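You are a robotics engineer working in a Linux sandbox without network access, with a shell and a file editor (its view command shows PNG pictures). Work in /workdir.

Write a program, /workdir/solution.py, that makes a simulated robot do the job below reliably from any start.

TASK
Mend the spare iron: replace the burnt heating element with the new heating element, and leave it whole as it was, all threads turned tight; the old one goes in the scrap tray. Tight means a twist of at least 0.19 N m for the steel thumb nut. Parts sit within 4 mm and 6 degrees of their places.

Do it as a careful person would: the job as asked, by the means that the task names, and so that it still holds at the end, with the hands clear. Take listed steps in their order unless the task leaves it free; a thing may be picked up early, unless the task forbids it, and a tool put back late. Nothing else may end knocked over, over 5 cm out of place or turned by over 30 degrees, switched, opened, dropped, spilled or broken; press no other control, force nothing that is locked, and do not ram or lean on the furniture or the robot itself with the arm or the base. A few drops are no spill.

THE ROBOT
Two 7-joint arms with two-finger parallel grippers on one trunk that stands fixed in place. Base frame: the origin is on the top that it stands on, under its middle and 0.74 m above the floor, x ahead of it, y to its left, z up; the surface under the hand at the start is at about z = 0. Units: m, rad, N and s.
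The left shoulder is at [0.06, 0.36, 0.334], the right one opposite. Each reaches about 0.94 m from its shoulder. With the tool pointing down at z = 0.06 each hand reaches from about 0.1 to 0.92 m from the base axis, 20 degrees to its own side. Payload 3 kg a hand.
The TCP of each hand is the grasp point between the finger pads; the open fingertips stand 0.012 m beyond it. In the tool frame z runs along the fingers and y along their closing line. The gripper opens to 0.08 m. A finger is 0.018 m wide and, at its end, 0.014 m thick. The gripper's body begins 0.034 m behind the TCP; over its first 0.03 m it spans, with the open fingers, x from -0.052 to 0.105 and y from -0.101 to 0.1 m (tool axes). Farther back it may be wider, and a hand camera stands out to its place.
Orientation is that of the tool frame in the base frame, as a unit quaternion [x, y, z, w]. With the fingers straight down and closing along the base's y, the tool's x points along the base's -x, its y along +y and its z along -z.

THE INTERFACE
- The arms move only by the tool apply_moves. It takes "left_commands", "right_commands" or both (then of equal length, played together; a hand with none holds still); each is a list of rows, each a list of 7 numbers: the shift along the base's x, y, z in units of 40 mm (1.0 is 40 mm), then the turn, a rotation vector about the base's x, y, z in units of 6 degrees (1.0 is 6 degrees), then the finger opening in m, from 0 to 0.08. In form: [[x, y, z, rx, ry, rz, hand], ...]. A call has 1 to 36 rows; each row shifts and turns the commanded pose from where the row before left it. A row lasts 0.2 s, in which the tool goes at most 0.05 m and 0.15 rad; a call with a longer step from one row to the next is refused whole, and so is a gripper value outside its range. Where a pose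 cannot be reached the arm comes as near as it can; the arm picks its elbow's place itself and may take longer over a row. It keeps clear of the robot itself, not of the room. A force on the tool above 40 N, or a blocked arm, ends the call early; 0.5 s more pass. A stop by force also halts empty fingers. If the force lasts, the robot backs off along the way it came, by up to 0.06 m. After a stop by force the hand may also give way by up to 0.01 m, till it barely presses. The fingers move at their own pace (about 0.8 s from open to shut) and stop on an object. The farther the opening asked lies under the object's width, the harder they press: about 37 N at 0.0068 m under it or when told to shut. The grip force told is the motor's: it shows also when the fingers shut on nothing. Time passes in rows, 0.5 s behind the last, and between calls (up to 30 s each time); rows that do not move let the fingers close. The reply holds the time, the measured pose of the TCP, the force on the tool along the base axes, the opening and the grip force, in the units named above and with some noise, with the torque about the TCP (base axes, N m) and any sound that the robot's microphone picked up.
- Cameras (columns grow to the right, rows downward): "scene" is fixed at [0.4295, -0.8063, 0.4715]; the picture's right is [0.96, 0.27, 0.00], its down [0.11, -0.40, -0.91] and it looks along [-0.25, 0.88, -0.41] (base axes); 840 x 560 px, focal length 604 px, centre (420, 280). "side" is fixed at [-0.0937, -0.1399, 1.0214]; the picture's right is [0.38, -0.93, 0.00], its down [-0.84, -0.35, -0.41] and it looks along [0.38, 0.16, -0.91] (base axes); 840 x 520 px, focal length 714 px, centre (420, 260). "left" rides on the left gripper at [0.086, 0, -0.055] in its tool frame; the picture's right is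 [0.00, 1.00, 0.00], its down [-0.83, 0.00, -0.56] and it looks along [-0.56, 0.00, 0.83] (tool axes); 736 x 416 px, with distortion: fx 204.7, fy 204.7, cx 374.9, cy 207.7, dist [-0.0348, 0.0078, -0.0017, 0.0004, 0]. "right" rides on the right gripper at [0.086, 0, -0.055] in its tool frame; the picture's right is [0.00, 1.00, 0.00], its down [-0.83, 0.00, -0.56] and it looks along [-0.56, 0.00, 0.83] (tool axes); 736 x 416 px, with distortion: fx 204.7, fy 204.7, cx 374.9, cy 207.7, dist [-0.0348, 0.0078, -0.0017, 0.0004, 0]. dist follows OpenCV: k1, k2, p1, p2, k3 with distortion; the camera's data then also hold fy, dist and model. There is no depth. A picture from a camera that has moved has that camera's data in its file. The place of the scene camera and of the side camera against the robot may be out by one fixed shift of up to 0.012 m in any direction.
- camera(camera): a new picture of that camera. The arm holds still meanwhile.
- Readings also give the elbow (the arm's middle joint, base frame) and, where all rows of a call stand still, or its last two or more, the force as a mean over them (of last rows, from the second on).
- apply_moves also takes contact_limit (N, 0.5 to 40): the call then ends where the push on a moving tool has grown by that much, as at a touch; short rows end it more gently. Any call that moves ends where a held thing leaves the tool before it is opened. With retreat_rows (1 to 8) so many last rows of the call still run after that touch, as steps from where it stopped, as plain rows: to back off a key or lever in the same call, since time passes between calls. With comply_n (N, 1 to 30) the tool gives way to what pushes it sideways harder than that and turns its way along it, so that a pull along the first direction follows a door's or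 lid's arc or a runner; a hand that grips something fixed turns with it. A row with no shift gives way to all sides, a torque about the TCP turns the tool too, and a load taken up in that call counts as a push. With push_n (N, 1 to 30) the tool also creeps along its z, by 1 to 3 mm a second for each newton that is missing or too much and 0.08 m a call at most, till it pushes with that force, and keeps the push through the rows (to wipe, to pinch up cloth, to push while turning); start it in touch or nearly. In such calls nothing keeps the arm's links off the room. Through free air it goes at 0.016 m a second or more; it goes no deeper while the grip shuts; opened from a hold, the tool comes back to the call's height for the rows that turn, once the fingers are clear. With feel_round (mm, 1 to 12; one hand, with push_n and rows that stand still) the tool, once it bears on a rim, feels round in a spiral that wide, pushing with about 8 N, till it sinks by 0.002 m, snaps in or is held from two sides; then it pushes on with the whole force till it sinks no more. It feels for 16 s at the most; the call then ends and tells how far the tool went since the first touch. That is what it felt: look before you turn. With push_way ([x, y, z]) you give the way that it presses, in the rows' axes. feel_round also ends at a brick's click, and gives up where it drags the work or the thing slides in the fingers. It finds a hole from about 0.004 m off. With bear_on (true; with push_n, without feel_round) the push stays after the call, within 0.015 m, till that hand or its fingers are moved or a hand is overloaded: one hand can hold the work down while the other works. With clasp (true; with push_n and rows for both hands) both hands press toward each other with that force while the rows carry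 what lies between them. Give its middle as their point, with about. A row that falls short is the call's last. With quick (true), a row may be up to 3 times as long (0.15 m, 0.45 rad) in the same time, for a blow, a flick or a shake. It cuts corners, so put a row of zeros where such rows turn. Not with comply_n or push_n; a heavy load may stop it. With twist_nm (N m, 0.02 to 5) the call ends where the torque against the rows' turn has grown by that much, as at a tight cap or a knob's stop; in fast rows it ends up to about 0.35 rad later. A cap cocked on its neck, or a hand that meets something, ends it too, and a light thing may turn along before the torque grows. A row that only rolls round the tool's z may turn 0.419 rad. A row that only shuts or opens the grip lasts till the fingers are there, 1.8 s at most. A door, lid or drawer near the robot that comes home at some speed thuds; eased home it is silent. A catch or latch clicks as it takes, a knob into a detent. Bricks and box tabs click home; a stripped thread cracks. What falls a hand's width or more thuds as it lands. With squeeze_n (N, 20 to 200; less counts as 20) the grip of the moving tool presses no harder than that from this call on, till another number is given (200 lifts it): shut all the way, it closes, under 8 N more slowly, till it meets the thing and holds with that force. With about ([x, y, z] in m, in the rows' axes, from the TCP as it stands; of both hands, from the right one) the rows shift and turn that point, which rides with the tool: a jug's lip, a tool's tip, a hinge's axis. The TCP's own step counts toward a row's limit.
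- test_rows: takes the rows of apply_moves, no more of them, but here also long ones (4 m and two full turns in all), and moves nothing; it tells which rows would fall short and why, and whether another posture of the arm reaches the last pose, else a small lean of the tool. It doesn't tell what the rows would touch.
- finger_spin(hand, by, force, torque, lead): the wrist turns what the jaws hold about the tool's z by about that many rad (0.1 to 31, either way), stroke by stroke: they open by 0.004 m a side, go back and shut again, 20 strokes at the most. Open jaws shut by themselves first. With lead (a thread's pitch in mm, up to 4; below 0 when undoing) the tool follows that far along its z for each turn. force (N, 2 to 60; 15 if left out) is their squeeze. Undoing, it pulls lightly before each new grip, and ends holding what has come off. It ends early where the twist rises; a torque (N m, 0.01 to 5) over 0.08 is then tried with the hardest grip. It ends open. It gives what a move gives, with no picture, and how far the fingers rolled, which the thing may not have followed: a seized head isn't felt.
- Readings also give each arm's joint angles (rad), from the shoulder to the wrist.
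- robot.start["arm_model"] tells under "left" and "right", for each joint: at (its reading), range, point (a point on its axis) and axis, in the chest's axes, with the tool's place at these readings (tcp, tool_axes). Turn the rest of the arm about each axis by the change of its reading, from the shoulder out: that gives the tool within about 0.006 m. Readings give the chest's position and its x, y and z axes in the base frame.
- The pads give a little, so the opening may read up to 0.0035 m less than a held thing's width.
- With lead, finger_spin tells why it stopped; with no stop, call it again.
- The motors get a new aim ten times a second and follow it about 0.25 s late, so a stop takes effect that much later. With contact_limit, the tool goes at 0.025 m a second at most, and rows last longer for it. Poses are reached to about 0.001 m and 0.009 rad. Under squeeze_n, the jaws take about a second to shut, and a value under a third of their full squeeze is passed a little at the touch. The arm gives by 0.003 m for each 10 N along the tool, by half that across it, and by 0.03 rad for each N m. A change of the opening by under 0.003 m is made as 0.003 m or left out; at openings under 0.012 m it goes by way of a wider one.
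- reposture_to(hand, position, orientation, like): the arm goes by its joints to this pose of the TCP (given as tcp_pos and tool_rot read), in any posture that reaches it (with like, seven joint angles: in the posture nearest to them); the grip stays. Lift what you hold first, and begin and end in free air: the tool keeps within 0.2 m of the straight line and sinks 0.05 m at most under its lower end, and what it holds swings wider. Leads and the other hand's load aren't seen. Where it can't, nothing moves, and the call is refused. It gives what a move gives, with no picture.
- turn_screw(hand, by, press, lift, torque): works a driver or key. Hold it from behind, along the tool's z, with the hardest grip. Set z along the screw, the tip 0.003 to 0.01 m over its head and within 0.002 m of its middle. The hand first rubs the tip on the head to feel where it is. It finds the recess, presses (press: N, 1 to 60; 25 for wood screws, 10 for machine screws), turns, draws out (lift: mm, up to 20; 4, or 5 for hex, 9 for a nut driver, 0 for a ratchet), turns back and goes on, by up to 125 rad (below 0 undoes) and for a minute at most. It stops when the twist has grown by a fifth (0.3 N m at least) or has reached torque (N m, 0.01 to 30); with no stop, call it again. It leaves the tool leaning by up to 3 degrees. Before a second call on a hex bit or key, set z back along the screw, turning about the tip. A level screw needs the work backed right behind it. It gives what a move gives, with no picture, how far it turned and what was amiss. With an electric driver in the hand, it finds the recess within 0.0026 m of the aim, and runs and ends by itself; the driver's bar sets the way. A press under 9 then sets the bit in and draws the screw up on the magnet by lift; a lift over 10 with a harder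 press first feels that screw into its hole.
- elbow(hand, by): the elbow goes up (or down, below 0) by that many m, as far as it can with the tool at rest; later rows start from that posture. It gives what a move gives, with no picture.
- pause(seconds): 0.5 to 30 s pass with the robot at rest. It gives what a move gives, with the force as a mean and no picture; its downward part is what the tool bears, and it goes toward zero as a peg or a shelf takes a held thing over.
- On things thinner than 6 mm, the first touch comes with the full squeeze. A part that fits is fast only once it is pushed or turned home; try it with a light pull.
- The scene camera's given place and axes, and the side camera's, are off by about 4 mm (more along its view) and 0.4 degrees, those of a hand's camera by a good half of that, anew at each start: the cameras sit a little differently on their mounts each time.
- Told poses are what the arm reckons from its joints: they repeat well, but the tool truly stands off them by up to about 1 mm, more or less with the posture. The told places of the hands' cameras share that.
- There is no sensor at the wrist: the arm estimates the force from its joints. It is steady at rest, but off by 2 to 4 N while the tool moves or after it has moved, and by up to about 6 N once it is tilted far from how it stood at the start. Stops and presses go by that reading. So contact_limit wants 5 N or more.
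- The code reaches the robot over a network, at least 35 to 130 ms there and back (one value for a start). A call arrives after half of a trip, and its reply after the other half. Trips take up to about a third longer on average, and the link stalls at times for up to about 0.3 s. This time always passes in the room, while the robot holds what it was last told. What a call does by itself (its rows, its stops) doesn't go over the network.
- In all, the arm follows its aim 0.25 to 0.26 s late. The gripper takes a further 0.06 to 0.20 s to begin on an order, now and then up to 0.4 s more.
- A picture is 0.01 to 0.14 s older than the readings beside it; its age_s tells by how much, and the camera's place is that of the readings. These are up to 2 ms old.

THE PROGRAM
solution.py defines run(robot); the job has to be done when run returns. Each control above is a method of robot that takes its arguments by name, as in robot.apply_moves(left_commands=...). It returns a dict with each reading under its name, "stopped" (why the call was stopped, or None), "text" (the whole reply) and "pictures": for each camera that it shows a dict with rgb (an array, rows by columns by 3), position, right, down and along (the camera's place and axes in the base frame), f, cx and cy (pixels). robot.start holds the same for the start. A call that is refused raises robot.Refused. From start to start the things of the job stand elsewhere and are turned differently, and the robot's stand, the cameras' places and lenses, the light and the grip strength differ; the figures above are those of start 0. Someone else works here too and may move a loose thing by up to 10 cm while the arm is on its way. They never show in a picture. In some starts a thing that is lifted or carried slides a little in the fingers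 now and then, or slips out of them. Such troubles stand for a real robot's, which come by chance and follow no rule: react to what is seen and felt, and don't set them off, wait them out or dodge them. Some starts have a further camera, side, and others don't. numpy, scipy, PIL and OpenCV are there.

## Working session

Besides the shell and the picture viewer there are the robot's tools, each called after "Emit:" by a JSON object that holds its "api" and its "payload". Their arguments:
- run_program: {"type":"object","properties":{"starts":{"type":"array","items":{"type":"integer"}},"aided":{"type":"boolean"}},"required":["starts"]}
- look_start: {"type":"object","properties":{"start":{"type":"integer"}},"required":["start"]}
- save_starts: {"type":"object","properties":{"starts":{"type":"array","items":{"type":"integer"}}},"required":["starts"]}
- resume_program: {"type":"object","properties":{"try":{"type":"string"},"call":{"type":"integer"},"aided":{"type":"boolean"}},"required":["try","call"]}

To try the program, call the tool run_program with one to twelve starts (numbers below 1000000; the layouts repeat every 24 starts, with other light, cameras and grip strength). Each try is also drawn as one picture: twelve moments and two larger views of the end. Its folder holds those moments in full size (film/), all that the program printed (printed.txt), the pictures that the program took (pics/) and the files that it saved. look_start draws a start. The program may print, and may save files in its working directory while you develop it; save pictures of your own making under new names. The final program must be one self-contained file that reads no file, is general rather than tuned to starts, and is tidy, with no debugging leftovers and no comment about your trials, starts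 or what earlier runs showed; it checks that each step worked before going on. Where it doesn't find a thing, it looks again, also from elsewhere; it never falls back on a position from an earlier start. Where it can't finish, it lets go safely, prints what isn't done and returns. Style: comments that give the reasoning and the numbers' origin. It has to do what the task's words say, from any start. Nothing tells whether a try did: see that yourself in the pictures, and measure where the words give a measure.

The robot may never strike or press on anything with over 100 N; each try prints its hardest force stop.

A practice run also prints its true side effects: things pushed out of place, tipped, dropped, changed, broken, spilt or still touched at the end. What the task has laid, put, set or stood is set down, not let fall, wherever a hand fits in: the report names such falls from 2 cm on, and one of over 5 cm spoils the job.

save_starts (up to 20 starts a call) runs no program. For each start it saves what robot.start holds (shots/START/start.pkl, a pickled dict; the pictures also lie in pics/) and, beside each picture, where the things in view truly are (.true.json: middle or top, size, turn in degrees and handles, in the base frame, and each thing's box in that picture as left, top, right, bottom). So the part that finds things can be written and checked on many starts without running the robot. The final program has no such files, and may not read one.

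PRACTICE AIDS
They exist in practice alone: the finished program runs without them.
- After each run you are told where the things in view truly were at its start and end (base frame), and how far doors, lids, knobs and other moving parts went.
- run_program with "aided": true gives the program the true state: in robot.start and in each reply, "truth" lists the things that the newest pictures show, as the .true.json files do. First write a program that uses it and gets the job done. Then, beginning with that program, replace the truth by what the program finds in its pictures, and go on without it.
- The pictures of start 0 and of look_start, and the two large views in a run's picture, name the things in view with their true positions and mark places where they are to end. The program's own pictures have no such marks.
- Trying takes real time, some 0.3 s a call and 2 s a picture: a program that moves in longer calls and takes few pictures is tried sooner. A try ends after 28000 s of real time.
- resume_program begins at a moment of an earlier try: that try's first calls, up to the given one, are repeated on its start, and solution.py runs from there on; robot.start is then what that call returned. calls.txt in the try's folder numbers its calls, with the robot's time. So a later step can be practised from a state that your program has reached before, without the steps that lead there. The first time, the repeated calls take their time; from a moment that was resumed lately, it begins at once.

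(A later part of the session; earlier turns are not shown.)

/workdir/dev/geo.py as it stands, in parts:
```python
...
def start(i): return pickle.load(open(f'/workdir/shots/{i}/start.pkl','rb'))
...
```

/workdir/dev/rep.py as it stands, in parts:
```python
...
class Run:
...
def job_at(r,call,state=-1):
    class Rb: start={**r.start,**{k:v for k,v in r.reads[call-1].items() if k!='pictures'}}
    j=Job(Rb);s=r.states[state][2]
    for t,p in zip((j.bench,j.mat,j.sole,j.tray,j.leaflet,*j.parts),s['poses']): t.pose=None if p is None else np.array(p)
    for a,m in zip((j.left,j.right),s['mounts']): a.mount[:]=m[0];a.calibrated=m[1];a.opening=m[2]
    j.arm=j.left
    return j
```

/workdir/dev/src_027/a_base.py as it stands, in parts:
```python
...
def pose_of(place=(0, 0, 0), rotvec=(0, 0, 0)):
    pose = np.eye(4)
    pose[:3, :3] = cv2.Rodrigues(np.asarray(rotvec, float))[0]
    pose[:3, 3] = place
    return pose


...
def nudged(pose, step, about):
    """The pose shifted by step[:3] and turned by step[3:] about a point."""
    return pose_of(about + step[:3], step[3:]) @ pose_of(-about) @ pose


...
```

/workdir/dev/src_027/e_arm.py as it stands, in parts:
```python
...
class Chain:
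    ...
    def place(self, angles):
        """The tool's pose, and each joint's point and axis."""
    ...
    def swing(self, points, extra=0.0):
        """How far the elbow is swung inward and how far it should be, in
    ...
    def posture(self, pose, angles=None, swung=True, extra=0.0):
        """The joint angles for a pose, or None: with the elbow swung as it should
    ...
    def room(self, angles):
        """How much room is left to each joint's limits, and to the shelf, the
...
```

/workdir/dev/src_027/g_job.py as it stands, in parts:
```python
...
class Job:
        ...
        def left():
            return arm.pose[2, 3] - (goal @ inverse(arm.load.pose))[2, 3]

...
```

```bash
cd /workdir; sed -n 251,620p src/g_job.py
```

```text
    def above(self, part, pose):
        """The pose, straight up from this one, from which a part can go sideways."""
        on_iron = np.linalg.norm((carry(pose, part.shape.middle) - self.sole.middle)[:2]) < 0.07
        rise = max(STUD_TOP + 0.018 - Thing(part.shape, pose).bottom, 0.03) if on_iron else 0.05
        return shift(z=rise) @ pose

    def leaving(self, part, pose):
        """Where the hand goes once it has let go. From under the handle's bar,
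        a finger can only come out backwards."""
        return pose @ shift(z=-0.05) if part is self.handle else shift(z=0.04) @ pose

    def workable(self, arm, part, pose, grip, ease):
        """Whether the open hand can go down to a part at a pose, with that much room."""
        room, floor, spare = ease
        low = pose @ grip.pose
        if arm.hand(low, grip.opening).bottom < floor:
            return False
        high = self.above(part, pose) @ grip.pose
        return (all(arm.chain.can_follow([step], spare) for step in (low, high, self.leaving(part, low)))
                and all(clearance(arm.hand(step, grip.opening), self.things(part), room) >= room
                        for step in [low] + between(low, high, stride=0.02)))

    def choose(self, arm, part, start, grip, goals, *eases):
        """The first of the goals to which a part in this grip can be carried."""
        load = Thing(part.shape, inverse(grip.pose))
        for ease, (base, seat) in itertools.product(eases, goals):
            pose = base.pose @ seat
            if self.workable(arm, part, pose, grip, ease) and route(
                    arm, start, self.above(part, pose) @ grip.pose, self.things(part), grip.width, load):
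                return base, seat
        return None

    def asides(self, part, seats=None):
        """The places on the bench where a part can be laid just now."""
        return [(self.bench, seat) for seat in (part.asides if seats is None else seats)
                if clearance(Thing(part.shape, self.bench.pose @ seat), self.things(part)) > 0.003]

    def free_spots(self, part):
        """The five roomiest spots of the parking that lie 5 cm apart, at all yaws."""
        origin, spots = self.bench.pose[:3, 3], []
        room = room_at(self.parking[:, None] + 0.01 * UP, [self.tray, *self.things(part)], origin)
        for spot in self.parking[np.argsort(-room)]:
            if all(np.linalg.norm(spot - other) > 0.05 for other in spots):
                spots.append(spot)
        return [pose_of(spot - origin) @ turn(z=yaw) for spot in spots[:5] for yaw in range(-180, 180, 45)]

    def stopovers(self, part, grip, goals):
        """Places where a part in this grip can be laid, for a better grip to take it on."""
        base, seat = goals[0]
        better = [(arm, other) for arm in (self.left, self.right) for other in part.grips
                  if self.workable(arm, part, base.pose @ seat, other, SCANT)]

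        def useful(seat):
            pose = self.bench.pose @ seat
            return misfit(part, pose) > 0.02 and any(self.workable(arm, part, pose, other, FAIR) for arm, other in better)

        seats = [seat for seat in part.asides if useful(seat)]
        if part.shape is not ELEMENT:
            # A fallen part is stood up in stages, each with a less slanting grip than the last.
            better += [(self.left, other) for other in part.makeshifts if other.slant < grip.slant - 15]
            for tilt in (tilt for tilt in part.tilts if tilt >= 0 and abs(grip.slant - tilt) < 75):
                lying = part.tipped(grip, tilt)
                spots = [spot for spot in self.free_spots(part) if useful(spot @ lying)]
                # Where the hand can't lean all the way, the part's weight does the rest.
                for short in np.sign(grip.slant - tilt) * np.array([0, 8, 12, 16]):
                    seats += [spot @ part.tipped(grip, tilt + short) for spot in spots]
        return self.asides(part, seats)

    def plan(self, part, goals):
        """An arm and a grip with which a part can be both taken and put."""
        both = (self.left, self.right)
        # Only the elements have stopovers on the right hand's side.
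        for direct, eases, arms in ((True, (AMPLE, SCANT), both),
                                    (False, (AMPLE, SCANT), both if part.shape is ELEMENT else both[:1]),
                                    (False, (GRAZING,), both)):
            grips = part.grips if direct else part.grips + part.makeshifts
            for grip, ease, arm in itertools.product(grips, eases, arms):
                high = self.above(part, part.pose) @ grip.pose
                if (self.workable(arm, part, part.pose, grip, ease)
                        and route(arm, READY[arm.side], high, self.things(), grip.opening)
                        and self.choose(arm, part, high, grip, goals if direct else self.stopovers(part, grip, goals), ease)):
                    return arm, grip
        raise Trouble(f"neither hand can take the {part.name} where it lies")

    # -- Taking and putting --------------------------------------------------

    def reach_round(self, part, grip):
        """Brings the open fingers round a part, looking at each stage of the way."""
        arm = self.arm
        arm.jaws(grip.opening)
        self.travel(shift(z=0.05) @ part.pose @ grip.pose)
        arm.prepare(part.pose @ grip.pose)
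        views = [arm.view()]
        self.track(part, views)
        arm.move(shift(z=0.03) @ part.pose @ grip.pose)
        if arm.feel(part.pose @ grip.pose) and arm.pose[2, 3] > (part.pose @ grip.pose)[2, 3] + 0.003:
            raise Astray(part, "is in the fingers' way")
        self.track(part, views + [arm.view()])
        if np.linalg.norm(pose_gap(arm.pose, part.pose @ grip.pose)[:2]) > 0.0005:
            arm.play([at_height(part.pose @ grip.pose, arm.pose[2, 3])])

    def lift(self, part, grip):
        """Shuts the fingers on a part and lifts it clear."""
        arm = self.arm
        arm.part, arm.grip, arm.load = part, grip, Thing(part.shape, inverse(grip.pose))
        arm.jaws(0.0)
        arm.move(self.above(part, part.pose) @ grip.pose, stride=0.012)
        self.weigh()

    def weigh(self):
        """Looks at how the part sits in the fingers; gives the picture."""
        arm = self.arm
        view = arm.view()
        inside, shape, before = [view.from_tool()], arm.load.shape, arm.load.pose
        still = Thing(shape, before, IN_HAND * [1, 1, 1, 0.05, 0.05, 1], np.zeros(3))
        fit(inside, [still])
        slid = climb(inside, Thing(shape, before, IN_HAND, np.zeros(3)), SLIDES)
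        if slid.match < SURE + 0.25:
            turned = [Thing(shape, turn(*angle * axis) @ before, IN_HAND, np.zeros(3))
                      for angle in sorted(range(-45, 46, 5), key=abs) for axis in np.eye(3)]
            far = climb(inside, search(inside, turned, 0.02, plane=np.eye(3)[::2]), SLIDES)
            slid = far if far.match > slid.match else slid
        # Of so many fits one is always a little better, so it has to be clearly better.
        load = slid if slid.match > still.match + 0.05 else still
        if load.match < SURE:
            raise Trouble(f"the {arm.part.name} can't be made out in the fingers")
        arm.load = load
        arm.part.pose = arm.pose @ load.pose
        return view

    def set_down(self, base, seat):
        """Lowers the held part till it touches; tells whether that was where it should."""
        arm = self.arm
        home = base.pose @ seat @ inverse(arm.load.pose)
        # An element may come to rest on the spare part board.
        spare = LEVELS[2] * (arm.part.shape is ELEMENT and base is self.bench) + 0.003
        if not arm.feel(shift(z=spare) @ home):
            arm.feel(shift(z=-0.003) @ home, 0.001)
        return arm.pose[2, 3] < home[2, 3] + spare + 0.001

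    def slip_on(self, seat):
        """Lowers the held part into the iron; tells whether its grip let it get there.
        It is never pressed while it catches: that would twist it in the fingers."""
        arm, part, goal = self.arm, self.arm.part, self.sole.pose @ seat
        entry = part.entry - seat[2, 3]
        # The height to go to, the stride, and the touch. It goes slowly past the studs' tips
        # and the shoulders 15 mm under them, and at the end. On the studs it rubs a little.
        stages = ((entry + 0.008, 0.005, 6), (max(entry - 0.019, -0.001), 0.001, 6), (0.008, 0.004, 9), (-0.001, 0.001, 9))

        def left():
            return arm.pose[2, 3] - (goal @ inverse(arm.load.pose))[2, 3]

        for aside in RETRIES:
            for rise, stride, limit in stages:
                if left() > rise + 0.003:
                    self.weigh()
                    home = pose_of(aside) @ goal @ inverse(arm.load.pose)
                    arm.move(at_height(home, arm.pose[2, 3]))
                    if not self.workable(arm, part, goal, arm.hold, BARE):
                        return False
                    if arm.feel(shift(z=rise) @ home, stride, limit):
                        break
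            if left() < 0.002:
                return True
            arm.move(shift(z=0.005) @ arm.pose)
        arm.move(at_height(arm.pose, (self.above(part, goal) @ arm.hold.pose)[2, 3]), stride=0.012)
        raise Astray(self.sole, f"does not take the {part.name}")

    def put(self, goals):
        """Carries the held part to one of its goals, or else to a stopover, and lets go once it rests there."""
        arm, part, grip = self.arm, self.arm.part, self.arm.hold
        direct = arm.grip in part.grips and self.choose(arm, part, arm.pose, grip, goals, AMPLE, SCANT, BARE)
        choice = direct or self.choose(arm, part, arm.pose, grip, self.stopovers(part, grip, goals), AMPLE, SCANT, BARE)
        if not choice:
            raise Trouble(f"the {part.name} can't be set down as it sits in the fingers")
        base, seat = choice
        self.travel(self.above(part, base.pose @ seat) @ grip.pose)
        arm.prepare(base.pose @ seat @ grip.pose)
        view = self.weigh()
        if base is self.sole and self.cover in self.seated():
            self.track(self.cover, [view], SETTLED)
        if base is not self.bench:
            self.track(base, [view], SETTLED)
        goal = base.pose @ seat
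        if not self.workable(arm, part, goal, arm.hold, BARE):
            return     # it has slid on the way, so the place has to be chosen anew
        high = self.above(part, goal) @ arm.hold.pose
        arm.move(high)
        if not (self.slip_on(seat) if base is self.sole else self.set_down(base, seat)):
            arm.move(at_height(arm.pose, high[2, 3]), stride=0.012)
            self.weigh()
            return
        arm.forget()
        arm.jaws(grip.opening)
        arm.move(self.leaving(part, arm.pose))
        part.pose = goal
        if direct:
            self.track(part, [arm.view()])
        else:
            self.find_part(part)

    def bring(self, part, goals, near):
        """Gets a part to within near of one of its goals: seats on a base."""
        for _ in range(16):
            if self.arm.part:
                self.put(goals)
            elif min(misfit(part, base.pose @ seat) for base, seat in goals) < near:
                return
            else:
                arm, grip = self.plan(part, goals)
                self.wake(arm)
                self.reach_round(part, grip)
                self.lift(part, grip)
        raise Trouble(f"the {part.name} does not go where it belongs")

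    # -- The nuts ------------------------------------------------------------

    def rise(self, nut):
        return nut.pose[2, 3] - self.sole.pose[2, 3]

    def stroke(self, nut, way, torque, look):
        """Turns a nut on (way 1) or off (-1) by one sweep of the wrist; tells
        by how many rad, and why it stopped short."""
        arm = self.arm
        views = [arm.view()] if look else []
        if arm.sweep(1) + arm.sweep(-1) < 1.2:
            arm.set_elbow()
        back = arm.sweep(-way)
        upright = turn(z=yaw_of(arm.pose @ DOWN) + way * np.degrees(back)) @ DOWN
        arm.play(between(arm.pose, pose_of((nut.pose @ nut.grips[0].pose)[:3, 3]) @ upright, -way * back))
        if look:
            # The two ends of the sweep show it from two sides, which gives its height.
            found = Thing(NUT, nut.pose, nut.slack + np.r_[0, 0, 0.003, 0, 0, 0])
            fit(views + [arm.view()], [found], self.things(nut))
            if found.match < SURE:
                raise Astray(nut, "is not between the fingers")
            nut.pose = found.pose
        angle = max(arm.sweep(way), 0.8)
        stopped = arm.call("finger_spin", hand=arm.side, by=way * angle, lead=way, torque=torque)
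        if not stopped:
            nut.pose = at_height(nut.pose, np.clip(nut.pose[2, 3] - way * 0.001 * angle / (2 * np.pi), -0.001, THREAD + 0.001))
        return angle, stopped

    def unscrew(self, nut):
        """Undoes a nut, if it is on its stud, and ends holding it."""
        if nut not in self.seated():
            return
        arm, grip = self.plan(nut, self.asides(nut))
        self.wake(arm)
        self.reach_round(nut, grip)
        idle = 0.0
        for count in range(60):     # its six turns take about twenty strokes
            look = count % 4 == 3
            angle, stopped = self.stroke(nut, -1, 0.6, look)
            # Off its thread, a nut may still hang on the stud and not be felt to be
            # free. Once it is seen at the thread's end, two more turns make sure.
            idle = idle + angle if (look or idle) and self.rise(nut) > THREAD - 0.0004 else 0.0
            if "come off" in stopped or idle > 4 * np.pi:
                nut.pose = arm.pose @ inverse(grip.pose)
                self.lift(nut, grip)
                return
        raise Trouble(f"the {nut.name} does not come off")

    def tighten(self, nut):
        """Runs a nut down its stud; tells whether it has come tight on its seat."""
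        if nut not in self.seated():
            return False
        arm, grip = self.plan(nut, [(self.sole, nut.seat @ turn(z=yaw_of(nut.pose)))])
        self.wake(arm)
        self.reach_round(nut, grip)
        stops = 0
        for count in range(60):
            # One stop could be a chance reading; it has to hold at a second try.
            stopped = self.stroke(nut, 1, TIGHT, stops or count % 4 == 3)[1]
            stops = stops + 1 if "torque asked for" in stopped else 0
            if stops == 2 or (count > 16 and self.rise(nut) > THREAD - 0.001):
                break
        arm.jaws(grip.opening)
        arm.move(shift(z=0.04) @ arm.pose)
        self.track(nut, [arm.view()])
        return stops == 2 and self.rise(nut) < 0.002

    def fasten(self, nut):
        on_thread = [(self.sole, shift(z=THREAD) @ nut.seat @ turn(z=yaw)) for yaw in (0, -90, 90, 180)]
        for _ in range(3):
            self.persist(self.bring, nut, on_thread, 0.003)
            if self.persist(self.tighten, nut):
                return
            # It has not taken the thread, or has jammed on it: off, and on again.
            self.persist(self.unscrew, nut)
        raise Trouble(f"the {nut.name} does not come tight")

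    # -- The whole job -------------------------------------------------------

    def look_over(self, *things):
        """Finds exactly where things of the iron are."""
        self.wake(self.left)
        views = self.round_views((-90, 0))
        for thing in things:
            self.track(thing, views)

    def take_apart(self):
        # The tray leaves an element 25 mm to spare on every side.
        scrap = [(self.tray, turn(z=yaw) @ shift(x, y, LEVELS[1]) @ self.burnt.upright)
                 for yaw in (0, 180) for x in (0, -0.012, 0.012) for y in (0, -0.012, 0.012)]
        aside = [self.cover, self.handle, *self.nuts[::-1]]
        hands = [self.left.hand(pose @ self.burnt.grips[0].pose) for pose in (self.burnt.pose, self.tray.pose @ scrap[0][1])]
        allot_parking(aside, self.parking, self.things(*aside), hands + [self.tray], self.bench.pose[:3, 3])
        for part in aside[::-1]:
            if part in self.nuts:
                self.persist(self.unscrew, part)
            self.persist(self.bring, part, self.asides(part), 0.015)
        self.persist(self.bring, self.burnt, scrap, 0.015)

    def put_together(self):
        for part in (self.new, self.cover, self.handle, *self.nuts[::-1]):
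            self.persist(self.look_over, self.sole)
            if part in self.nuts:
                self.fasten(part)
            else:
                self.persist(self.bring, part, [(self.sole, part.seat)], 0.004)
        # Drawing one end of the handle down may have eased the nut at the other.
        if not self.persist(self.tighten, self.nuts[1]):
            raise Trouble(f"the {self.nuts[1].name} is not tight")
        outside = [self.cover, self.handle, *self.nuts]
        self.persist(self.look_over, self.sole, *outside)
        for part in outside:
            if misfit(part, self.sole.pose @ part.seat) > 0.004:
                raise Trouble(f"the {part.name} does not sit in its place")

    def mend(self):
        self.survey()
        self.take_apart()
        self.put_together()
        self.rest(self.arm)

    def let_go(self):
        """Sets down what is held, in its place aside or else on whatever is under it, and backs off."""
        arm = self.arm
        if arm.part:
            with contextlib.suppress(Trouble):
                self.put(self.asides(arm.part))
        if arm.part:
            with contextlib.suppress(Trouble):
                arm.feel(at_height(arm.pose, 0.015))
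        arm.forget()
        arm.jaws(min(arm.read("gripper_width") + 0.018, 0.08))
        arm.feel(at_height(arm.pose, max(arm.pose[2, 3], 0.2)))


def run(robot):
    job = Job(robot)
    try:
        job.mend()
    except Trouble as trouble:
        print(f"The iron is not mended: {trouble}.")
        if job.arm:
            with contextlib.suppress(Trouble):
                job.let_go()
```

```bash
cd /workdir; cat dev/s.sh; cat dev/wrap.py; cat dev/rep.py; sh dev/s.sh 027_start7 478 500
```

```text
# dev/s.sh RUN from to : compact log between call numbers
awk -v a=${2:-0} -v b=${3:-9999} '{n=substr($1,2)+0; if(n>=a&&n<=b)print}' /workdir/runs/$1/say.txt | grep -v -e "${X:- elbow }" | sed -E -e "s/'hand': //; s/fingers rolled: //; s/ p[0-9]+ / /; s/ yaw -?0.0 tilt 0.0//; s/\(left hand\)//; s/apply_moves //; s/'//g; s/stopped in //; s/the force on the tool //; s/, / /g; s/ +/ /g" | cut -c1-${W:-170}


# ======================= development wrapper ===============================
import pickle, time, sys, traceback
NAMES = {'rear nut': 'steel thumb nut', 'front nut': 'steel thumb nut', 'handle': 'iron handle', 'cover': 'iron cover',
         'burnt element': 'burnt heating element', 'new element': 'heating element', 'sole': 'spare iron sole',
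         'mat': 'repair mat', 'scrap tray': 'scrap tray', 'leaflet': 'spare iron leaflet'}
STD = ('hardest', 'stops so', 't:', 'left_', 'right_', 'chest', 'left joints', 'right joints', 'truth', 'taken', 'stopped')


class Logged:
    def __init__(s, robot, keep=True):
        s.r, s.start, s.Refused, s.log, s.truth, s.t, s.keep = robot, robot.start, robot.Refused, [], [], 0, keep
        s.pics = 0

    def __getattr__(s, name):
        def call(**k):
            r = getattr(s.r, name)(**k)
            c = {a: b for a, b in r.items() if a != 'pictures'}
            if r.get('pictures'):
                c['pictures'] = {h: {a: b for a, b in p.items() if a != 'rgb'} for h, p in r['pictures'].items()}
                s.pics += 1
            s.log.append((name, k, c))
            s.truth = r.get('truth', s.truth) if r.get('pictures') else s.truth
            s.t = r.get('t', s.t)
            ex = [l for l in r['text'].split('\n') if l and not l.startswith(STD)]
            if r['stopped'] or ex or name not in ('apply_moves', 'camera'):
                h = k.get('hand') or ('left' if 'left_commands' in k else 'right')
                say(f"   {name} {({a: (np.round(b, 3).tolist() if a in ('by', 'position') else b) for a, b in k.items() if 'commands' not in a and a not in ('like', 'orientation')})} p={r.get(h + '_tcp_pos')} F={r.get(h + '_contact_force')} w={r.get(h + '_gripper_width')} STOP={(r['stopped'] or '')[:70]} {' | '.join(ex)[:200]}")
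            return r
        return call

    def save(s):
        if s.keep:
            pickle.dump((s.start, s.log, STATES), open('log.pkl', 'wb'))


ROBOT = JOB = None
STATES = []
CPU0 = time.process_time()


def say(text):
    text = f"[{len(ROBOT.log)} p{ROBOT.pics} {ROBOT.t:.0f}s] {text}"
    if ROBOT.keep:
        open('say.txt', 'a').write(text + '\n')
    if 'END' in text or not ROBOT.keep:
        print(text[:170], flush=True)


def vs_truth(part, pose=None):
    pose = part.pose if pose is None else pose
    mid = carry(pose, part.shape.middle)
    c = [t for t in ROBOT.truth if t['name'] == NAMES.get(part.name)]
    text = f"at {np.round(mid * 1000, 1).tolist()} yaw {yaw_of(pose):.1f} tilt {tilt_of(pose):.1f}"
    if c:
        t = min(c, key=lambda t: np.linalg.norm(t['centre'] - mid))
        text += f" ERR {np.round((mid - t['centre']) * 1000, 1).tolist()}"
        if part.shape is not NUT:
            text += f" {(yaw_of(pose) - t['yaw'] - 90 + 180) % 360 - 180:.1f}"
        text += f" Ttilt {t['tilt']}" if t['tilt'] else ''
    return text


def state():
    j = JOB
    return dict(call=len(ROBOT.log), mounts=[(a.mount.tolist(), a.calibrated, a.opening) for a in (j.left, j.right)],
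                asides=[[p.tolist() for p in t.asides[:2]] for t in j.parts],
                poses=[None if t.pose is None else t.pose.tolist() for t in (j.bench, j.mat, j.sole, j.tray, j.leaflet, *j.parts)])


def hook(owner, name, before=None, after=None):
    get = owner.get if isinstance(owner, dict) else lambda n: getattr(owner, n, None)
    plain = get(name)
    if plain is None:
        return

    def wrapped(*a, **k):
        if before:
            before(*a, **k)
        t0 = time.process_time()
        try:
            out = plain(*a, **k)
        except Trouble as e:
            if not getattr(e, 'told', 0):
                e.told = 1
                say(f"!! {name}: {type(e).__name__} {e}")
            raise
        if after:
            after(out, time.process_time() - t0, *a, **k)
        return out
    if isinstance(owner, dict):
        owner[name] = wrapped
    else:
        setattr(owner, name, wrapped)


FITS = []
G = globals()
hook(G, 'fit', after=lambda o, dt, v, th, *a, **k: FITS.append((v, [(t.shape, t.pose, t.match, t.seen) for t in th])) or FITS.__delitem__(slice(0, -20)))
hook(G, 'search', after=lambda o, dt, v, g, span, *a, **k: (span > 0.01 or o.match > 0.5) and say(f"   search span {span} n {len(g)} cpu {dt:.1f} match {o.match:.2f} seen {o.seen:.0f} at {np.round(o.middle * 1000).tolist()} yaw {yaw_of(o.pose):.0f} tilt {tilt_of(o.pose):.0f}"))
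hook(Job, 'put', before=lambda j, *a: ROBOT.save())
hook(Job, 'find', after=lambda o, dt, j, t, *a, **k: say(f"found {t.name} {vs_truth(t)}"))


hook(Job, 'find_part', after=lambda o, dt, j, t, *a, **k: say(f"found part {t.name} {vs_truth(t)}"))
hook(Job, 'tighten', after=lambda o, dt, j, t: say(f"tightened {t.name} {o} rise {j.rise(t) * 1000:.1f}"))


def last_single():
    for v, th in FITS[::-1]:
        if len(v) == 1:
            return f"m {th[0][2]:.2f} s {th[0][3]:.0f}"


hook(Job, 'track', after=lambda o, dt, j, t, v, *a, **k: say(f"  track {t.name} n{len(v)} {last_single()} {vs_truth(t)}"))
CLIMBS = []
hook(G, 'climb', after=lambda o, dt, *a: CLIMBS.append(o))
hook(Job, 'weigh', before=lambda j: CLIMBS.clear(), after=lambda o, dt, j, *a, **k: j.arm.part and say(f"  weigh {j.arm.part.name} {'SLID ' if j.arm.load in CLIMBS else ''}m {j.arm.load.match:.2f} c {'/'.join(f'{c.match:.2f}' for c in CLIMBS)} s {j.arm.load.seen:.0f} w {j.arm.read('gripper_width')} slid {slid(j.arm)} {vs_truth(j.arm.part)}"))


def slid(arm):
    d = arm.load.pose @ arm.grip.pose
    return f"{np.round(d[:3, 3] * 1000, 1).tolist()} {np.round(np.degrees(rotvec_of(d)), 1).tolist()}"


hook(Job, 'calibrate', after=lambda o, dt, j: say(f"calibrated {j.arm.side} {np.round(j.arm.mount[:3] * 1000, 1)} {np.round(np.degrees(j.arm.mount[3:]), 2)} " + ' '.join(f"{t.name} {t.match:.2f}" for t in (j.mat, j.sole, *j.parts)) + ' mat ' + vs_truth(j.mat) + ' sole ' + vs_truth(j.sole)))
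hook(Job, 'plan', after=lambda o, dt, j, part, *a, **k: say(f"plan {part.name} cpu {dt:.1f} {o[0].side} grip {[i for i, g in enumerate(part.grips + part.makeshifts) if g is o[1]]}"))
for _name in ('unscrew', 'tighten', 'bring', 'look_over', 'recover', 'let_go'):
    def _before(j, *a, _name=_name, **k):
        STATES.append((_name, getattr(a[0], 'name', '') if a else '', state()))
        say(f"== {_name} {getattr(a[0], 'name', '') if a else ''} cpu {time.process_time() - CPU0:.0f}")
        ROBOT.save()
    hook(Job, _name, before=_before)
for _name in ('slip_on', 'set_down'):
    hook(Job, _name, after=lambda o, dt, j, *a, _name=_name: say(f"  {_name} {j.arm.part.name} -> {o} over home {(j.arm.pose[2, 3] - ((a[0].pose if a[1:] else j.sole.pose) @ a[-1] @ inverse(j.arm.load.pose))[2, 3]) * 1000:.1f} tilt {tilt_of(a[-1]):.0f}"))
hook(Job, 'stroke', after=lambda o, dt, j, nut, way, tq, look: look and say(f"  stroke {nut.name} m {FITS[-1][1][0][2]:.2f} {vs_truth(nut, FITS[-1][1][0][1])} swing {j.arm.chain.swing(j.arm.chain.place(j.arm.angles)[1])[0]:.0f} yaw {yaw_of(j.arm.pose @ DOWN):.0f}"))
hook(Job, '__init__', after=lambda o, dt, j, r: G.__setitem__('JOB', j))
plain_run = run


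def run(robot, keep=True):
    global ROBOT
    ROBOT = Logged(robot, keep)
    t0 = time.time()
    try:
        plain_run(ROBOT)
    except Exception:
        traceback.print_exc(file=sys.stdout)
    say(f"END cpu {time.process_time() - CPU0:.0f} real {time.time() - t0:.0f}")
    ROBOT.save()
import sys,glob,pickle
sys.path.insert(0,'/workdir/dev')
from lib import *
from PIL import Image
class Run:
    def __init__(s,name):
        s.d=sorted(glob.glob(f'/workdir/runs/{name}*'))[0] if 'start' not in name else f'/workdir/runs/{name}'
        s.start,s.log,s.states=pickle.load(open(s.d+'/log.pkl','rb'))
        files=[f for f in sorted(glob.glob(s.d+'/pics/*.png'),key=lambda f:int(f.split('/')[-1].split('_')[0])) if not f.split('/')[-1].startswith('000')]
        s.pics=[None];st=dict(s.start);s.reads=[]
        for n,(name,k,r) in enumerate(s.log):
            st={**st,**r};s.reads.append(st)
            if r.get('pictures'): s.pics.append((n+1,k['camera'],st))
        s.files=[None]+files[len(files)-(len(s.pics)-1):] if len(files)>=len(s.pics)-1 else None
    def mount(s,h='left'): return np.array(s.states[-1][2]['mounts'][h=='right'][0]) if s.states else np.zeros(6)
    def view(s,p):
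        n,h,st=s.pics[p];c=dict(st['pictures'][h]);c['rgb']=np.array(Image.open(s.files[p]).convert('RGB'))
        tool=pose_of(st[h+'_tcp_pos'],Rotation.from_quat(st[h+'_tool_rot']).as_rotvec())
        v=View(c,s.mount(h),Thing(hand_shape(round(1000*st[h+'_gripper_width']),True),tool));v.rgb=c['rgb'];v.tool=tool;v.truth=st.get('truth',[]);v.st=st;return v
def full(v,ths=(),tag='',sc=1): 
    if ths: return draw(v,ths,sc=sc,crop=(0,0,736,416),tag=tag)
    im=v.rgb[:,:,::-1].copy();cv2.putText(im,str(tag),(3,14),0,.5,(0,255,255));return im
exec(open('/workdir/src/g_job.py').read(),globals())
def job_at(r,call,state=-1):
    class Rb: start={**r.start,**{k:v for k,v in r.reads[call-1].items() if k!='pictures'}}
    j=Job(Rb);s=r.states[state][2]
    for t,p in zip((j.bench,j.mat,j.sole,j.tray,j.leaflet,*j.parts),s['poses']): t.pose=None if p is None else np.array(p)
    for a,m in zip((j.left,j.right),s['mounts']): a.mount[:]=m[0];a.calibrated=m[1];a.opening=m[2]
    j.arm=j.left
    return j
[483 1759s] track sole n2 m 0.88 s 317 at [234.0 -147.4 78.8] yaw 0.5 tilt 0.1 ERR [0.0 0.6 4.8] -0.5
[483 1759s] == bring front nut cpu 95
[483 1759s] plan front nut cpu 0.2 left grip [0]
[486 1766s] track front nut n1 m 0.57 s 217 at [234.0 77.8 8.4] ERR [0.0 -0.2 -0.6]
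[489 1769s] track front nut n2 m 0.77 s 317 at [234.1 77.8 8.5] ERR [0.1 -0.2 -0.5]
[492 1774s] weigh front nut m 0.81 c 0.82 s 292 w 0.0244 slid [0.5 0.1 -1.0] [-0.0 -0.0 0.1] at [233.9 78.3 58.9] yaw -0.1 tilt 0.2 ERR [-0.1 0.3 -0.1]
[493 1778s] {} p=[0.226 0.0677 0.1134] F=[-0.5 0.4 -1.0] w=0.0244 STOP=row 4 : the arm was blocked (forearm on somethin the left forearm leant on something up to 258 N
[493 1778s] !! put: Trouble the left hand did not get to [ 0.235 -0.187 0.178] row 4 : the arm was blocked (forearm on something outside); the commanded pose is now the m
[493 1778s] == let_go cpu 97
[494 1780s] {} p=[0.2243 0.0677 0.1246] F=[1.2 0.5 -2.0] w=0.0244 STOP=row 2 : the arm was blocked (forearm on somethin the left forearm leant on something up to 196 N
[494 1780s] !! put: Trouble the left hand did not get to [0.226 0.068 0.167] row 2 : the arm was blocked (forearm on something outside); the commanded pose is now the mea
[499 1788s] {contact_limit: 6} p=[0.2242 0.0683 0.0159] F=[-1.3 1.9 -1.1] w=0.0241 STOP=row 13 : changed by as muc 
```

```bash
cd /workdir; cat > dev/t32.py <<'E'
import sys
sys.path.insert(0,'/workdir/dev')
from rep import *
r=Run('027_start7')
j=job_at(r,492)
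ch=j.left.chain
np.set_printoptions(precision=3,suppress=True,linewidth=200)
for n in range(476,496):
    name,k,c=r.log[n-1];st=r.reads[n-1]
    if name=='camera':continue
    a=np.array(st['left_joint angles'])
    print(n,name,len(k.get('left_commands',[])),k.get('by',''),np.array(st['left_tcp_pos']),a,np.round(ch.swing(ch.place(a)[1])[:2]),ch.room(a)[-4:],st['left_elbow'])
name,k,c=r.log[492]
print(np.array(k['left_commands']));print(c['text'])
print(r.log[493][2]['text'])
E
python3 dev/t32.py
```

```text
476 apply_moves 4  [ 0.234 -0.138  0.164] [-0.723 -0.534  1.948  2.257  0.724  0.81  -0.833] [28. 25.] [0.138 0.035 0.049 0.273] [-0.0302, 0.179, 0.5899]
478 apply_moves 5  [ 0.233 -0.147  0.19 ] [-0.681 -0.518  1.888  2.217  0.665  0.873 -0.784] [28. 25.] [0.136 0.04  0.049 0.284] [-0.0301, 0.1869, 0.5959]
480 apply_moves 8  [ 0.234 -0.148  0.19 ] [-0.611 -0.66   1.796  2.203  0.82   0.951 -0.093] [37. 25.] [0.179 0.002 0.039 0.295] [-0.065, 0.1749, 0.5722]
481 elbow 0 0.031161732211656412 [ 0.234 -0.148  0.19 ] [-0.691 -0.494  1.904  2.224  0.634  0.848  0.021] [27. 25.] [0.13  0.047 0.052 0.283] [-0.024, 0.189, 0.599]
482 apply_moves 8  [ 0.233 -0.147  0.19 ] [-0.628 -0.62   1.817  2.206  0.789  0.937  0.705] [35. 25.] [0.167 0.013 0.042 0.291] [-0.0549, 0.1781, 0.5801]
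484 apply_moves 4  [ 0.233 -0.147  0.19 ] [-0.63  -0.625  1.817  2.201  0.782  0.944  0.709] [35. 25.] [0.168 0.012 0.041 0.292] [-0.055, 0.1769, 0.578]
485 apply_moves 17  [0.234 0.078 0.067] [-0.702 -0.34   1.995  2.827  1.091  0.346  0.253] [18. 25.] [0.095 0.095 0.21  0.263] [0.0038, 0.2141, 0.6211]
487 apply_moves 3  [0.234 0.078 0.047] [-0.86  -0.408  2.176  2.782  1.246  0.356  0.131] [20. 25.] [0.103 0.074 0.202 0.262] [0.0021, 0.188, 0.6051]
488 apply_moves 9  [0.234 0.078 0.016] [-0.983 -0.536  2.332  2.71   1.47   0.386 -0.037] [23. 25.] [0.124 0.041 0.193 0.258] [-0.007, 0.152, 0.577]
490 apply_moves 4  [0.234 0.078 0.016] [-0.983 -0.536  2.332  2.71   1.47   0.386 -0.037] [23. 25.] [0.124 0.041 0.193 0.258] [-0.007, 0.152, 0.577]
491 apply_moves 7  [0.234 0.078 0.066] [-0.735 -0.321  2.016  2.829  1.059  0.339  0.267] [17. 25.] [0.088 0.102 0.212 0.26 ] [0.0111, 0.2151, 0.6229]
493 apply_moves 18  [0.226 0.068 0.113] [-1.126  0.204  2.042  2.902 -0.525  0.379  1.41 ] [-10.  28.] [-0.006  0.2    0.284  0.183] [0.1381, 0.3531, 0.6509]
494 apply_moves 2  [0.224 0.068 0.125] [-1.185  0.267  2.1    2.899 -0.595  0.449  1.459] [-13.  28.] [-0.006  0.203  0.284  0.188] [0.142, 0.373, 0.6498]
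495 apply_moves 6  [0.224 0.068 0.094] [-0.956  0.08   1.932  2.913 -0.34   0.272  1.286] [-4. 27.] [0.    0.183 0.278 0.187] [0.1211, 0.312, 0.6509]
[[ 0.     0.     0.698  0.     0.     0.     0.   ]
 [ 0.     0.     0.698  0.     0.     0.     0.   ]
 [ 0.     0.     0.698  0.     0.     0.     0.   ]
 [ 0.     0.     0.698  0.     0.     0.     0.   ]
 [ 0.     0.     0.     0.     0.     0.     0.   ]
 [ 0.001 -0.603  0.     0.003 -0.003  0.01   0.   ]
 [ 0.001 -0.603  0.     0.003 -0.003  0.01   0.   ]
 [ 0.001 -0.603  0.     0.003 -0.003  0.01   0.   ]
 [ 0.001 -0.603  0.     0.003 -0.003  0.01   0.   ]
 [ 0.001 -0.603  0.     0.003 -0.003  0.01   0.   ]
 [ 0.001 -0.603  0.     0.003 -0.003  0.01   0.   ]
 [ 0.001 -0.603  0.     0.003 -0.003  0.01   0.   ]
 [ 0.001 -0.603  0.     0.003 -0.003  0.01   0.   ]
 [ 0.001 -0.603  0.     0.003 -0.003  0.01   0.   ]
 [ 0.001 -0.603  0.     0.003 -0.003  0.01   0.   ]
 [ 0.001 -0.603  0.     0.003 -0.003  0.01   0.   ]
 [ 0.     0.     0.     0.     0.     0.     0.   ]
 [ 0.     0.     0.     0.     0.     0.     0.   ]]
t: 1778.1
left_tcp_pos: [0.226, 0.0677, 0.1134]
left_tool_rot: [0.004, 1.0, 0.001, 0.002]
left_contact_force: [-0.5, 0.4, -1.0]
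left_moment: [-0.02, -0.12, -0.01]
left_gripper_width: 0.0244
left_finger_force: 44.6
left_joint angles: [-1.126, 0.204, 2.042, 2.902, -0.525, 0.379, 1.41]
left_elbow: [0.1381, 0.3531, 0.6509]
right_tcp_pos: [0.2692, -0.6357, 0.2464]
right_tool_rot: [0.339, 0.941, 0.002, -0.005]
right_contact_force: [-1.0, 0.4, 1.7]
right_moment: [-0.06, 0.15, 0.14]
right_gripper_width: 0.0326
right_finger_force: 0.1
right_joint angles: [-0.506, -0.548, -0.442, 2.801, -0.295, 0.876, -0.005]
right_elbow: [-0.0451, -0.342, 0.6431]
left joints allow a turn about the tool's z of: [5.585, -0.698]
the left forearm leant on something, up to 258 N
chest position: [0.0, 0.0001, 0.334]
chest axes: [[1.0, 0.0, 0.0], [0.0, 1.0, 0.0], [0.0, 0.0, 1.0]]
hardest press of base, trunk or arm so far: 202 N
stops so far: 1
stopped in row 4 (left hand): the arm was blocked (forearm on something outside); the commanded pose is now the measured one
t: 1779.5
left_tcp_pos: [0.2243, 0.0677, 0.1246]
left_tool_rot: [0.009, 1.0, 0.004, 0.006]
left_contact_force: [1.2, 0.5, -2.0]
left_moment: [-0.14, -0.02, 0.01]
left_gripper_width: 0.0244
left_finger_force: 45.5
left_joint angles: [-1.185, 0.267, 2.1, 2.899, -0.595, 0.449, 1.459]
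left_elbow: [0.142, 0.373, 0.6498]
right_tcp_pos: [0.2692, -0.6357, 0.2464]
right_tool_rot: [0.339, 0.941, 0.002, -0.005]
right_contact_force: [-0.6, 0.1, 1.4]
right_moment: [-0.1, 0.2, 0.13]
right_gripper_width: 0.0326
right_finger_force: 0.0
right_joint angles: [-0.506, -0.548, -0.442, 2.801, -0.295, 0.876, -0.005]
right_elbow: [-0.0451, -0.342, 0.6431]
left joints allow a turn about the tool's z of: [5.585, -0.698]
the left forearm leant on something, up to 196 N
chest position: [0.0, 0.0002, 0.334]
chest axes: [[1.0, 0.0, 0.0], [0.0, 1.0, 0.0], [0.0, 0.0, 1.0]]
hardest press of base, trunk or arm so far: 202 N
stops so far: 2
stopped in row 2 (left hand): the arm was blocked (forearm on something outside); the commanded pose is now the measured one
```

```bash
cd /workdir; cat > dev/t33.py <<'E'
import sys
sys.path.insert(0,'/workdir/dev')
from rep import *
np.set_printoptions(precision=3,suppress=True,linewidth=200)
r=Run('027_start7')
j=job_at(r,492)
ch=j.left.chain
print(np.array(r.start['arm_model']['left']['range']).T)
def path_of(st,k,h='left'):
    p=pose_of(st[h+'_tcp_pos'],Rotation.from_quat(st[h+'_tool_rot']).as_rotvec());out=[]
    for row in k[h+'_commands']:
        p=nudged(p,np.r_[np.array(row[:3])*.04,np.radians(6)*np.array(row[3:6])],p[:3,3]);out.append(p)
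    return out
for n in (485,491,493):
    st=r.reads[n-2];a=np.array(st['left_joint angles'])
    print(n,a,np.round(ch.swing(ch.place(a)[1])[:2]))
    for p in path_of(st,r.log[n-1][1]):
        a=ch.posture(p,a,swung=False)
        print('   ',p[:3,3],a,np.round(ch.swing(ch.place(a)[1])[:2]),ch.room(a)[-4:])
    a=np.array(r.reads[n-1]['left_joint angles']);print('  real',a,np.round(ch.swing(ch.place(a)[1])[:2]))
E
python3 dev/t33.py
```

```text
[[-2.862 -1.728 -2.862  0.105 -2.862 -0.576 -3.648]
 [ 2.862  1.728  2.862  3.037  2.862  3.124  2.077]]
485 [-0.63  -0.625  1.817  2.201  0.782  0.944  0.709] [35. 25.]
    [ 0.233 -0.122  0.19 ] [-0.552 -0.588  1.748  2.286  0.77   0.912  0.692] [34. 25.] [0.165 0.025 0.062 0.292]
    [ 0.233 -0.097  0.19 ] [-0.463 -0.559  1.665  2.367  0.759  0.883  0.674] [32. 25.] [0.164 0.039 0.084 0.293]
    [ 0.234 -0.072  0.19 ] [-0.367 -0.541  1.571  2.446  0.753  0.859  0.653] [31. 25.] [0.165 0.05  0.106 0.294]
    [ 0.234 -0.047  0.19 ] [-0.267 -0.539  1.471  2.521  0.757  0.844  0.625] [31. 25.] [0.169 0.061 0.127 0.296]
    [ 0.234 -0.022  0.19 ] [-0.173 -0.555  1.373  2.593  0.771  0.839  0.59 ] [32. 25.] [0.175 0.07  0.147 0.299]
    [0.234 0.003 0.19 ] [-0.089 -0.584  1.284  2.662  0.791  0.843  0.549] [33. 25.] [0.18  0.079 0.167 0.302]
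    [0.234 0.028 0.19 ] [-0.017 -0.623  1.205  2.729  0.811  0.852  0.506] [34. 25.] [0.186 0.087 0.186 0.305]
    [0.234 0.053 0.19 ] [ 0.044 -0.668  1.134  2.794  0.829  0.866  0.462] [35. 25.] [0.191 0.097 0.206 0.308]
    [0.234 0.078 0.19 ] [ 0.096 -0.717  1.069  2.858  0.842  0.883  0.42 ] [36. 25.] [0.196 0.108 0.226 0.311]
    [0.234 0.078 0.19 ] [ 0.096 -0.717  1.069  2.858  0.842  0.883  0.42 ] [36. 25.] [0.196 0.108 0.226 0.311]
    [0.234 0.078 0.165] [ 0.051 -0.632  1.152  2.87   0.878  0.778  0.408] [33. 25.] [0.196 0.105 0.222 0.299]
    [0.234 0.078 0.141] [-0.023 -0.532  1.254  2.875  0.904  0.66   0.398] [29. 25.] [0.174 0.105 0.219 0.287]
    [0.234 0.078 0.116] [-0.146 -0.414  1.393  2.875  0.907  0.527  0.395] [23. 25.] [0.135 0.109 0.219 0.275]
    [0.234 0.078 0.091] [-0.392 -0.286  1.639  2.872  0.873  0.378  0.412] [17. 25.] [0.09  0.122 0.222 0.26 ]
    [0.234 0.078 0.066] [-0.84  -0.25   2.096  2.848  0.925  0.272  0.363] [13. 25.] [0.066 0.117 0.22  0.252]
    [0.234 0.078 0.066] [-0.84  -0.25   2.096  2.848  0.925  0.272  0.363] [13. 25.] [0.066 0.117 0.22  0.252]
    [0.234 0.078 0.066] [-0.84  -0.25   2.096  2.848  0.925  0.272  0.363] [13. 25.] [0.066 0.117 0.22  0.252]
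  real [-0.702 -0.34   1.995  2.827  1.091  0.346  0.253] [18. 25.]
491 [-0.983 -0.536  2.332  2.71   1.47   0.386 -0.037] [23. 25.]
    [0.234 0.078 0.026] [-0.955 -0.497  2.295  2.733  1.411  0.375  0.006] [22. 25.] [0.118 0.05  0.197 0.26 ]
    [0.234 0.078 0.036] [-0.917 -0.454  2.245  2.756  1.336  0.364  0.062] [21. 25.] [0.11  0.061 0.2   0.261]
    [0.234 0.078 0.046] [-0.87  -0.411  2.186  2.78   1.256  0.355  0.121] [20. 25.] [0.103 0.073 0.202 0.262]
    [0.234 0.078 0.056] [-0.81  -0.369  2.111  2.803  1.169  0.348  0.187] [19. 25.] [0.097 0.086 0.206 0.262]
    [0.234 0.078 0.066] [-0.729 -0.329  2.014  2.827  1.073  0.343  0.259] [17. 25.] [0.091 0.099 0.211 0.261]
    [0.234 0.078 0.066] [-0.729 -0.329  2.014  2.827  1.073  0.343  0.259] [17. 25.] [0.091 0.099 0.211 0.261]
    [0.234 0.078 0.066] [-0.729 -0.329  2.014  2.827  1.073  0.343  0.259] [17. 25.] [0.091 0.099 0.211 0.261]
  real [-0.735 -0.321  2.016  2.829  1.059  0.339  0.267] [17. 25.]
493 [-0.735 -0.321  2.016  2.829  1.059  0.339  0.267] [17. 25.]
    [0.234 0.078 0.094] [-0.348 -0.251  1.572  2.882  0.797  0.362  0.461] [15. 25.] [0.08  0.131 0.228 0.256]
    [0.234 0.078 0.122] [-0.029 -0.35   1.241  2.893  0.771  0.491  0.484] [19. 25.] [0.114 0.131 0.229 0.268]
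    [0.234 0.078 0.15 ] [ 0.084 -0.492  1.118  2.887  0.795  0.645  0.466] [25. 25.] [0.159 0.124 0.228 0.285]
    [0.234 0.078 0.178] [ 0.143 -0.607  1.028  2.875  0.779  0.778  0.468] [30. 25.] [0.181 0.122 0.231 0.299]
    [0.234 0.078 0.178] [ 0.143 -0.607  1.028  2.875  0.779  0.778  0.468] [30. 25.] [0.181 0.122 0.231 0.299]
    [0.234 0.054 0.178] [ 0.092 -0.553  1.092  2.815  0.753  0.758  0.518] [28. 25.] [0.173 0.115 0.212 0.295]
    [0.234 0.03  0.178] [ 0.031 -0.501  1.162  2.754  0.719  0.74   0.572] [27. 25.] [0.162 0.109 0.194 0.291]
    [0.235 0.006 0.178] [-0.042 -0.45   1.244  2.692  0.676  0.724  0.63 ] [25. 25.] [0.145 0.104 0.177 0.286]
    [ 0.235 -0.018  0.178] [-0.133 -0.401  1.341  2.629  0.626  0.711  0.691] [23. 25.] [0.129 0.102 0.16  0.281]
    [ 0.235 -0.042  0.178] [-0.249 -0.358  1.462  2.564  0.572  0.703  0.754] [21. 25.] [0.114 0.102 0.144 0.276]
    [ 0.235 -0.066  0.178] [-0.395 -0.332  1.613  2.495  0.531  0.705  0.806] [19. 25.] [0.102 0.1   0.126 0.272]
    [ 0.235 -0.091  0.178] [-0.545 -0.344  1.769  2.421  0.527  0.723  0.831] [19. 25.] [0.1   0.092 0.105 0.27 ]
    [ 0.235 -0.115  0.178] [-0.66  -0.389  1.887  2.341  0.556  0.756  0.833] [21. 25.] [0.106 0.078 0.083 0.271]
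    [ 0.235 -0.139  0.178] [-0.745 -0.444  1.97   2.259  0.59   0.794  0.832] [23. 25.] [0.114 0.062 0.059 0.272]
    [ 0.235 -0.163  0.178] [-0.814 -0.5    2.033  2.174  0.619  0.834  0.835] [26. 25.] [0.122 0.047 0.037 0.273]
    [ 0.235 -0.187  0.178] [-0.874 -0.555  2.083  2.086  0.643  0.874  0.844] [28. 25.] [0.129 0.034 0.015 0.273]
    [ 0.235 -0.187  0.178] [-0.874 -0.555  2.083  2.086  0.643  0.874  0.844] [28. 25.] [0.129 0.034 0.015 0.273]
    [ 0.235 -0.187  0.178] [-0.874 -0.555  2.083  2.086  0.643  0.874  0.844] [28. 25.] [0.129 0.034 0.015 0.273]
  real [-1.126  0.204  2.042  2.902 -0.525  0.379  1.41 ] [-10.  28.]
```

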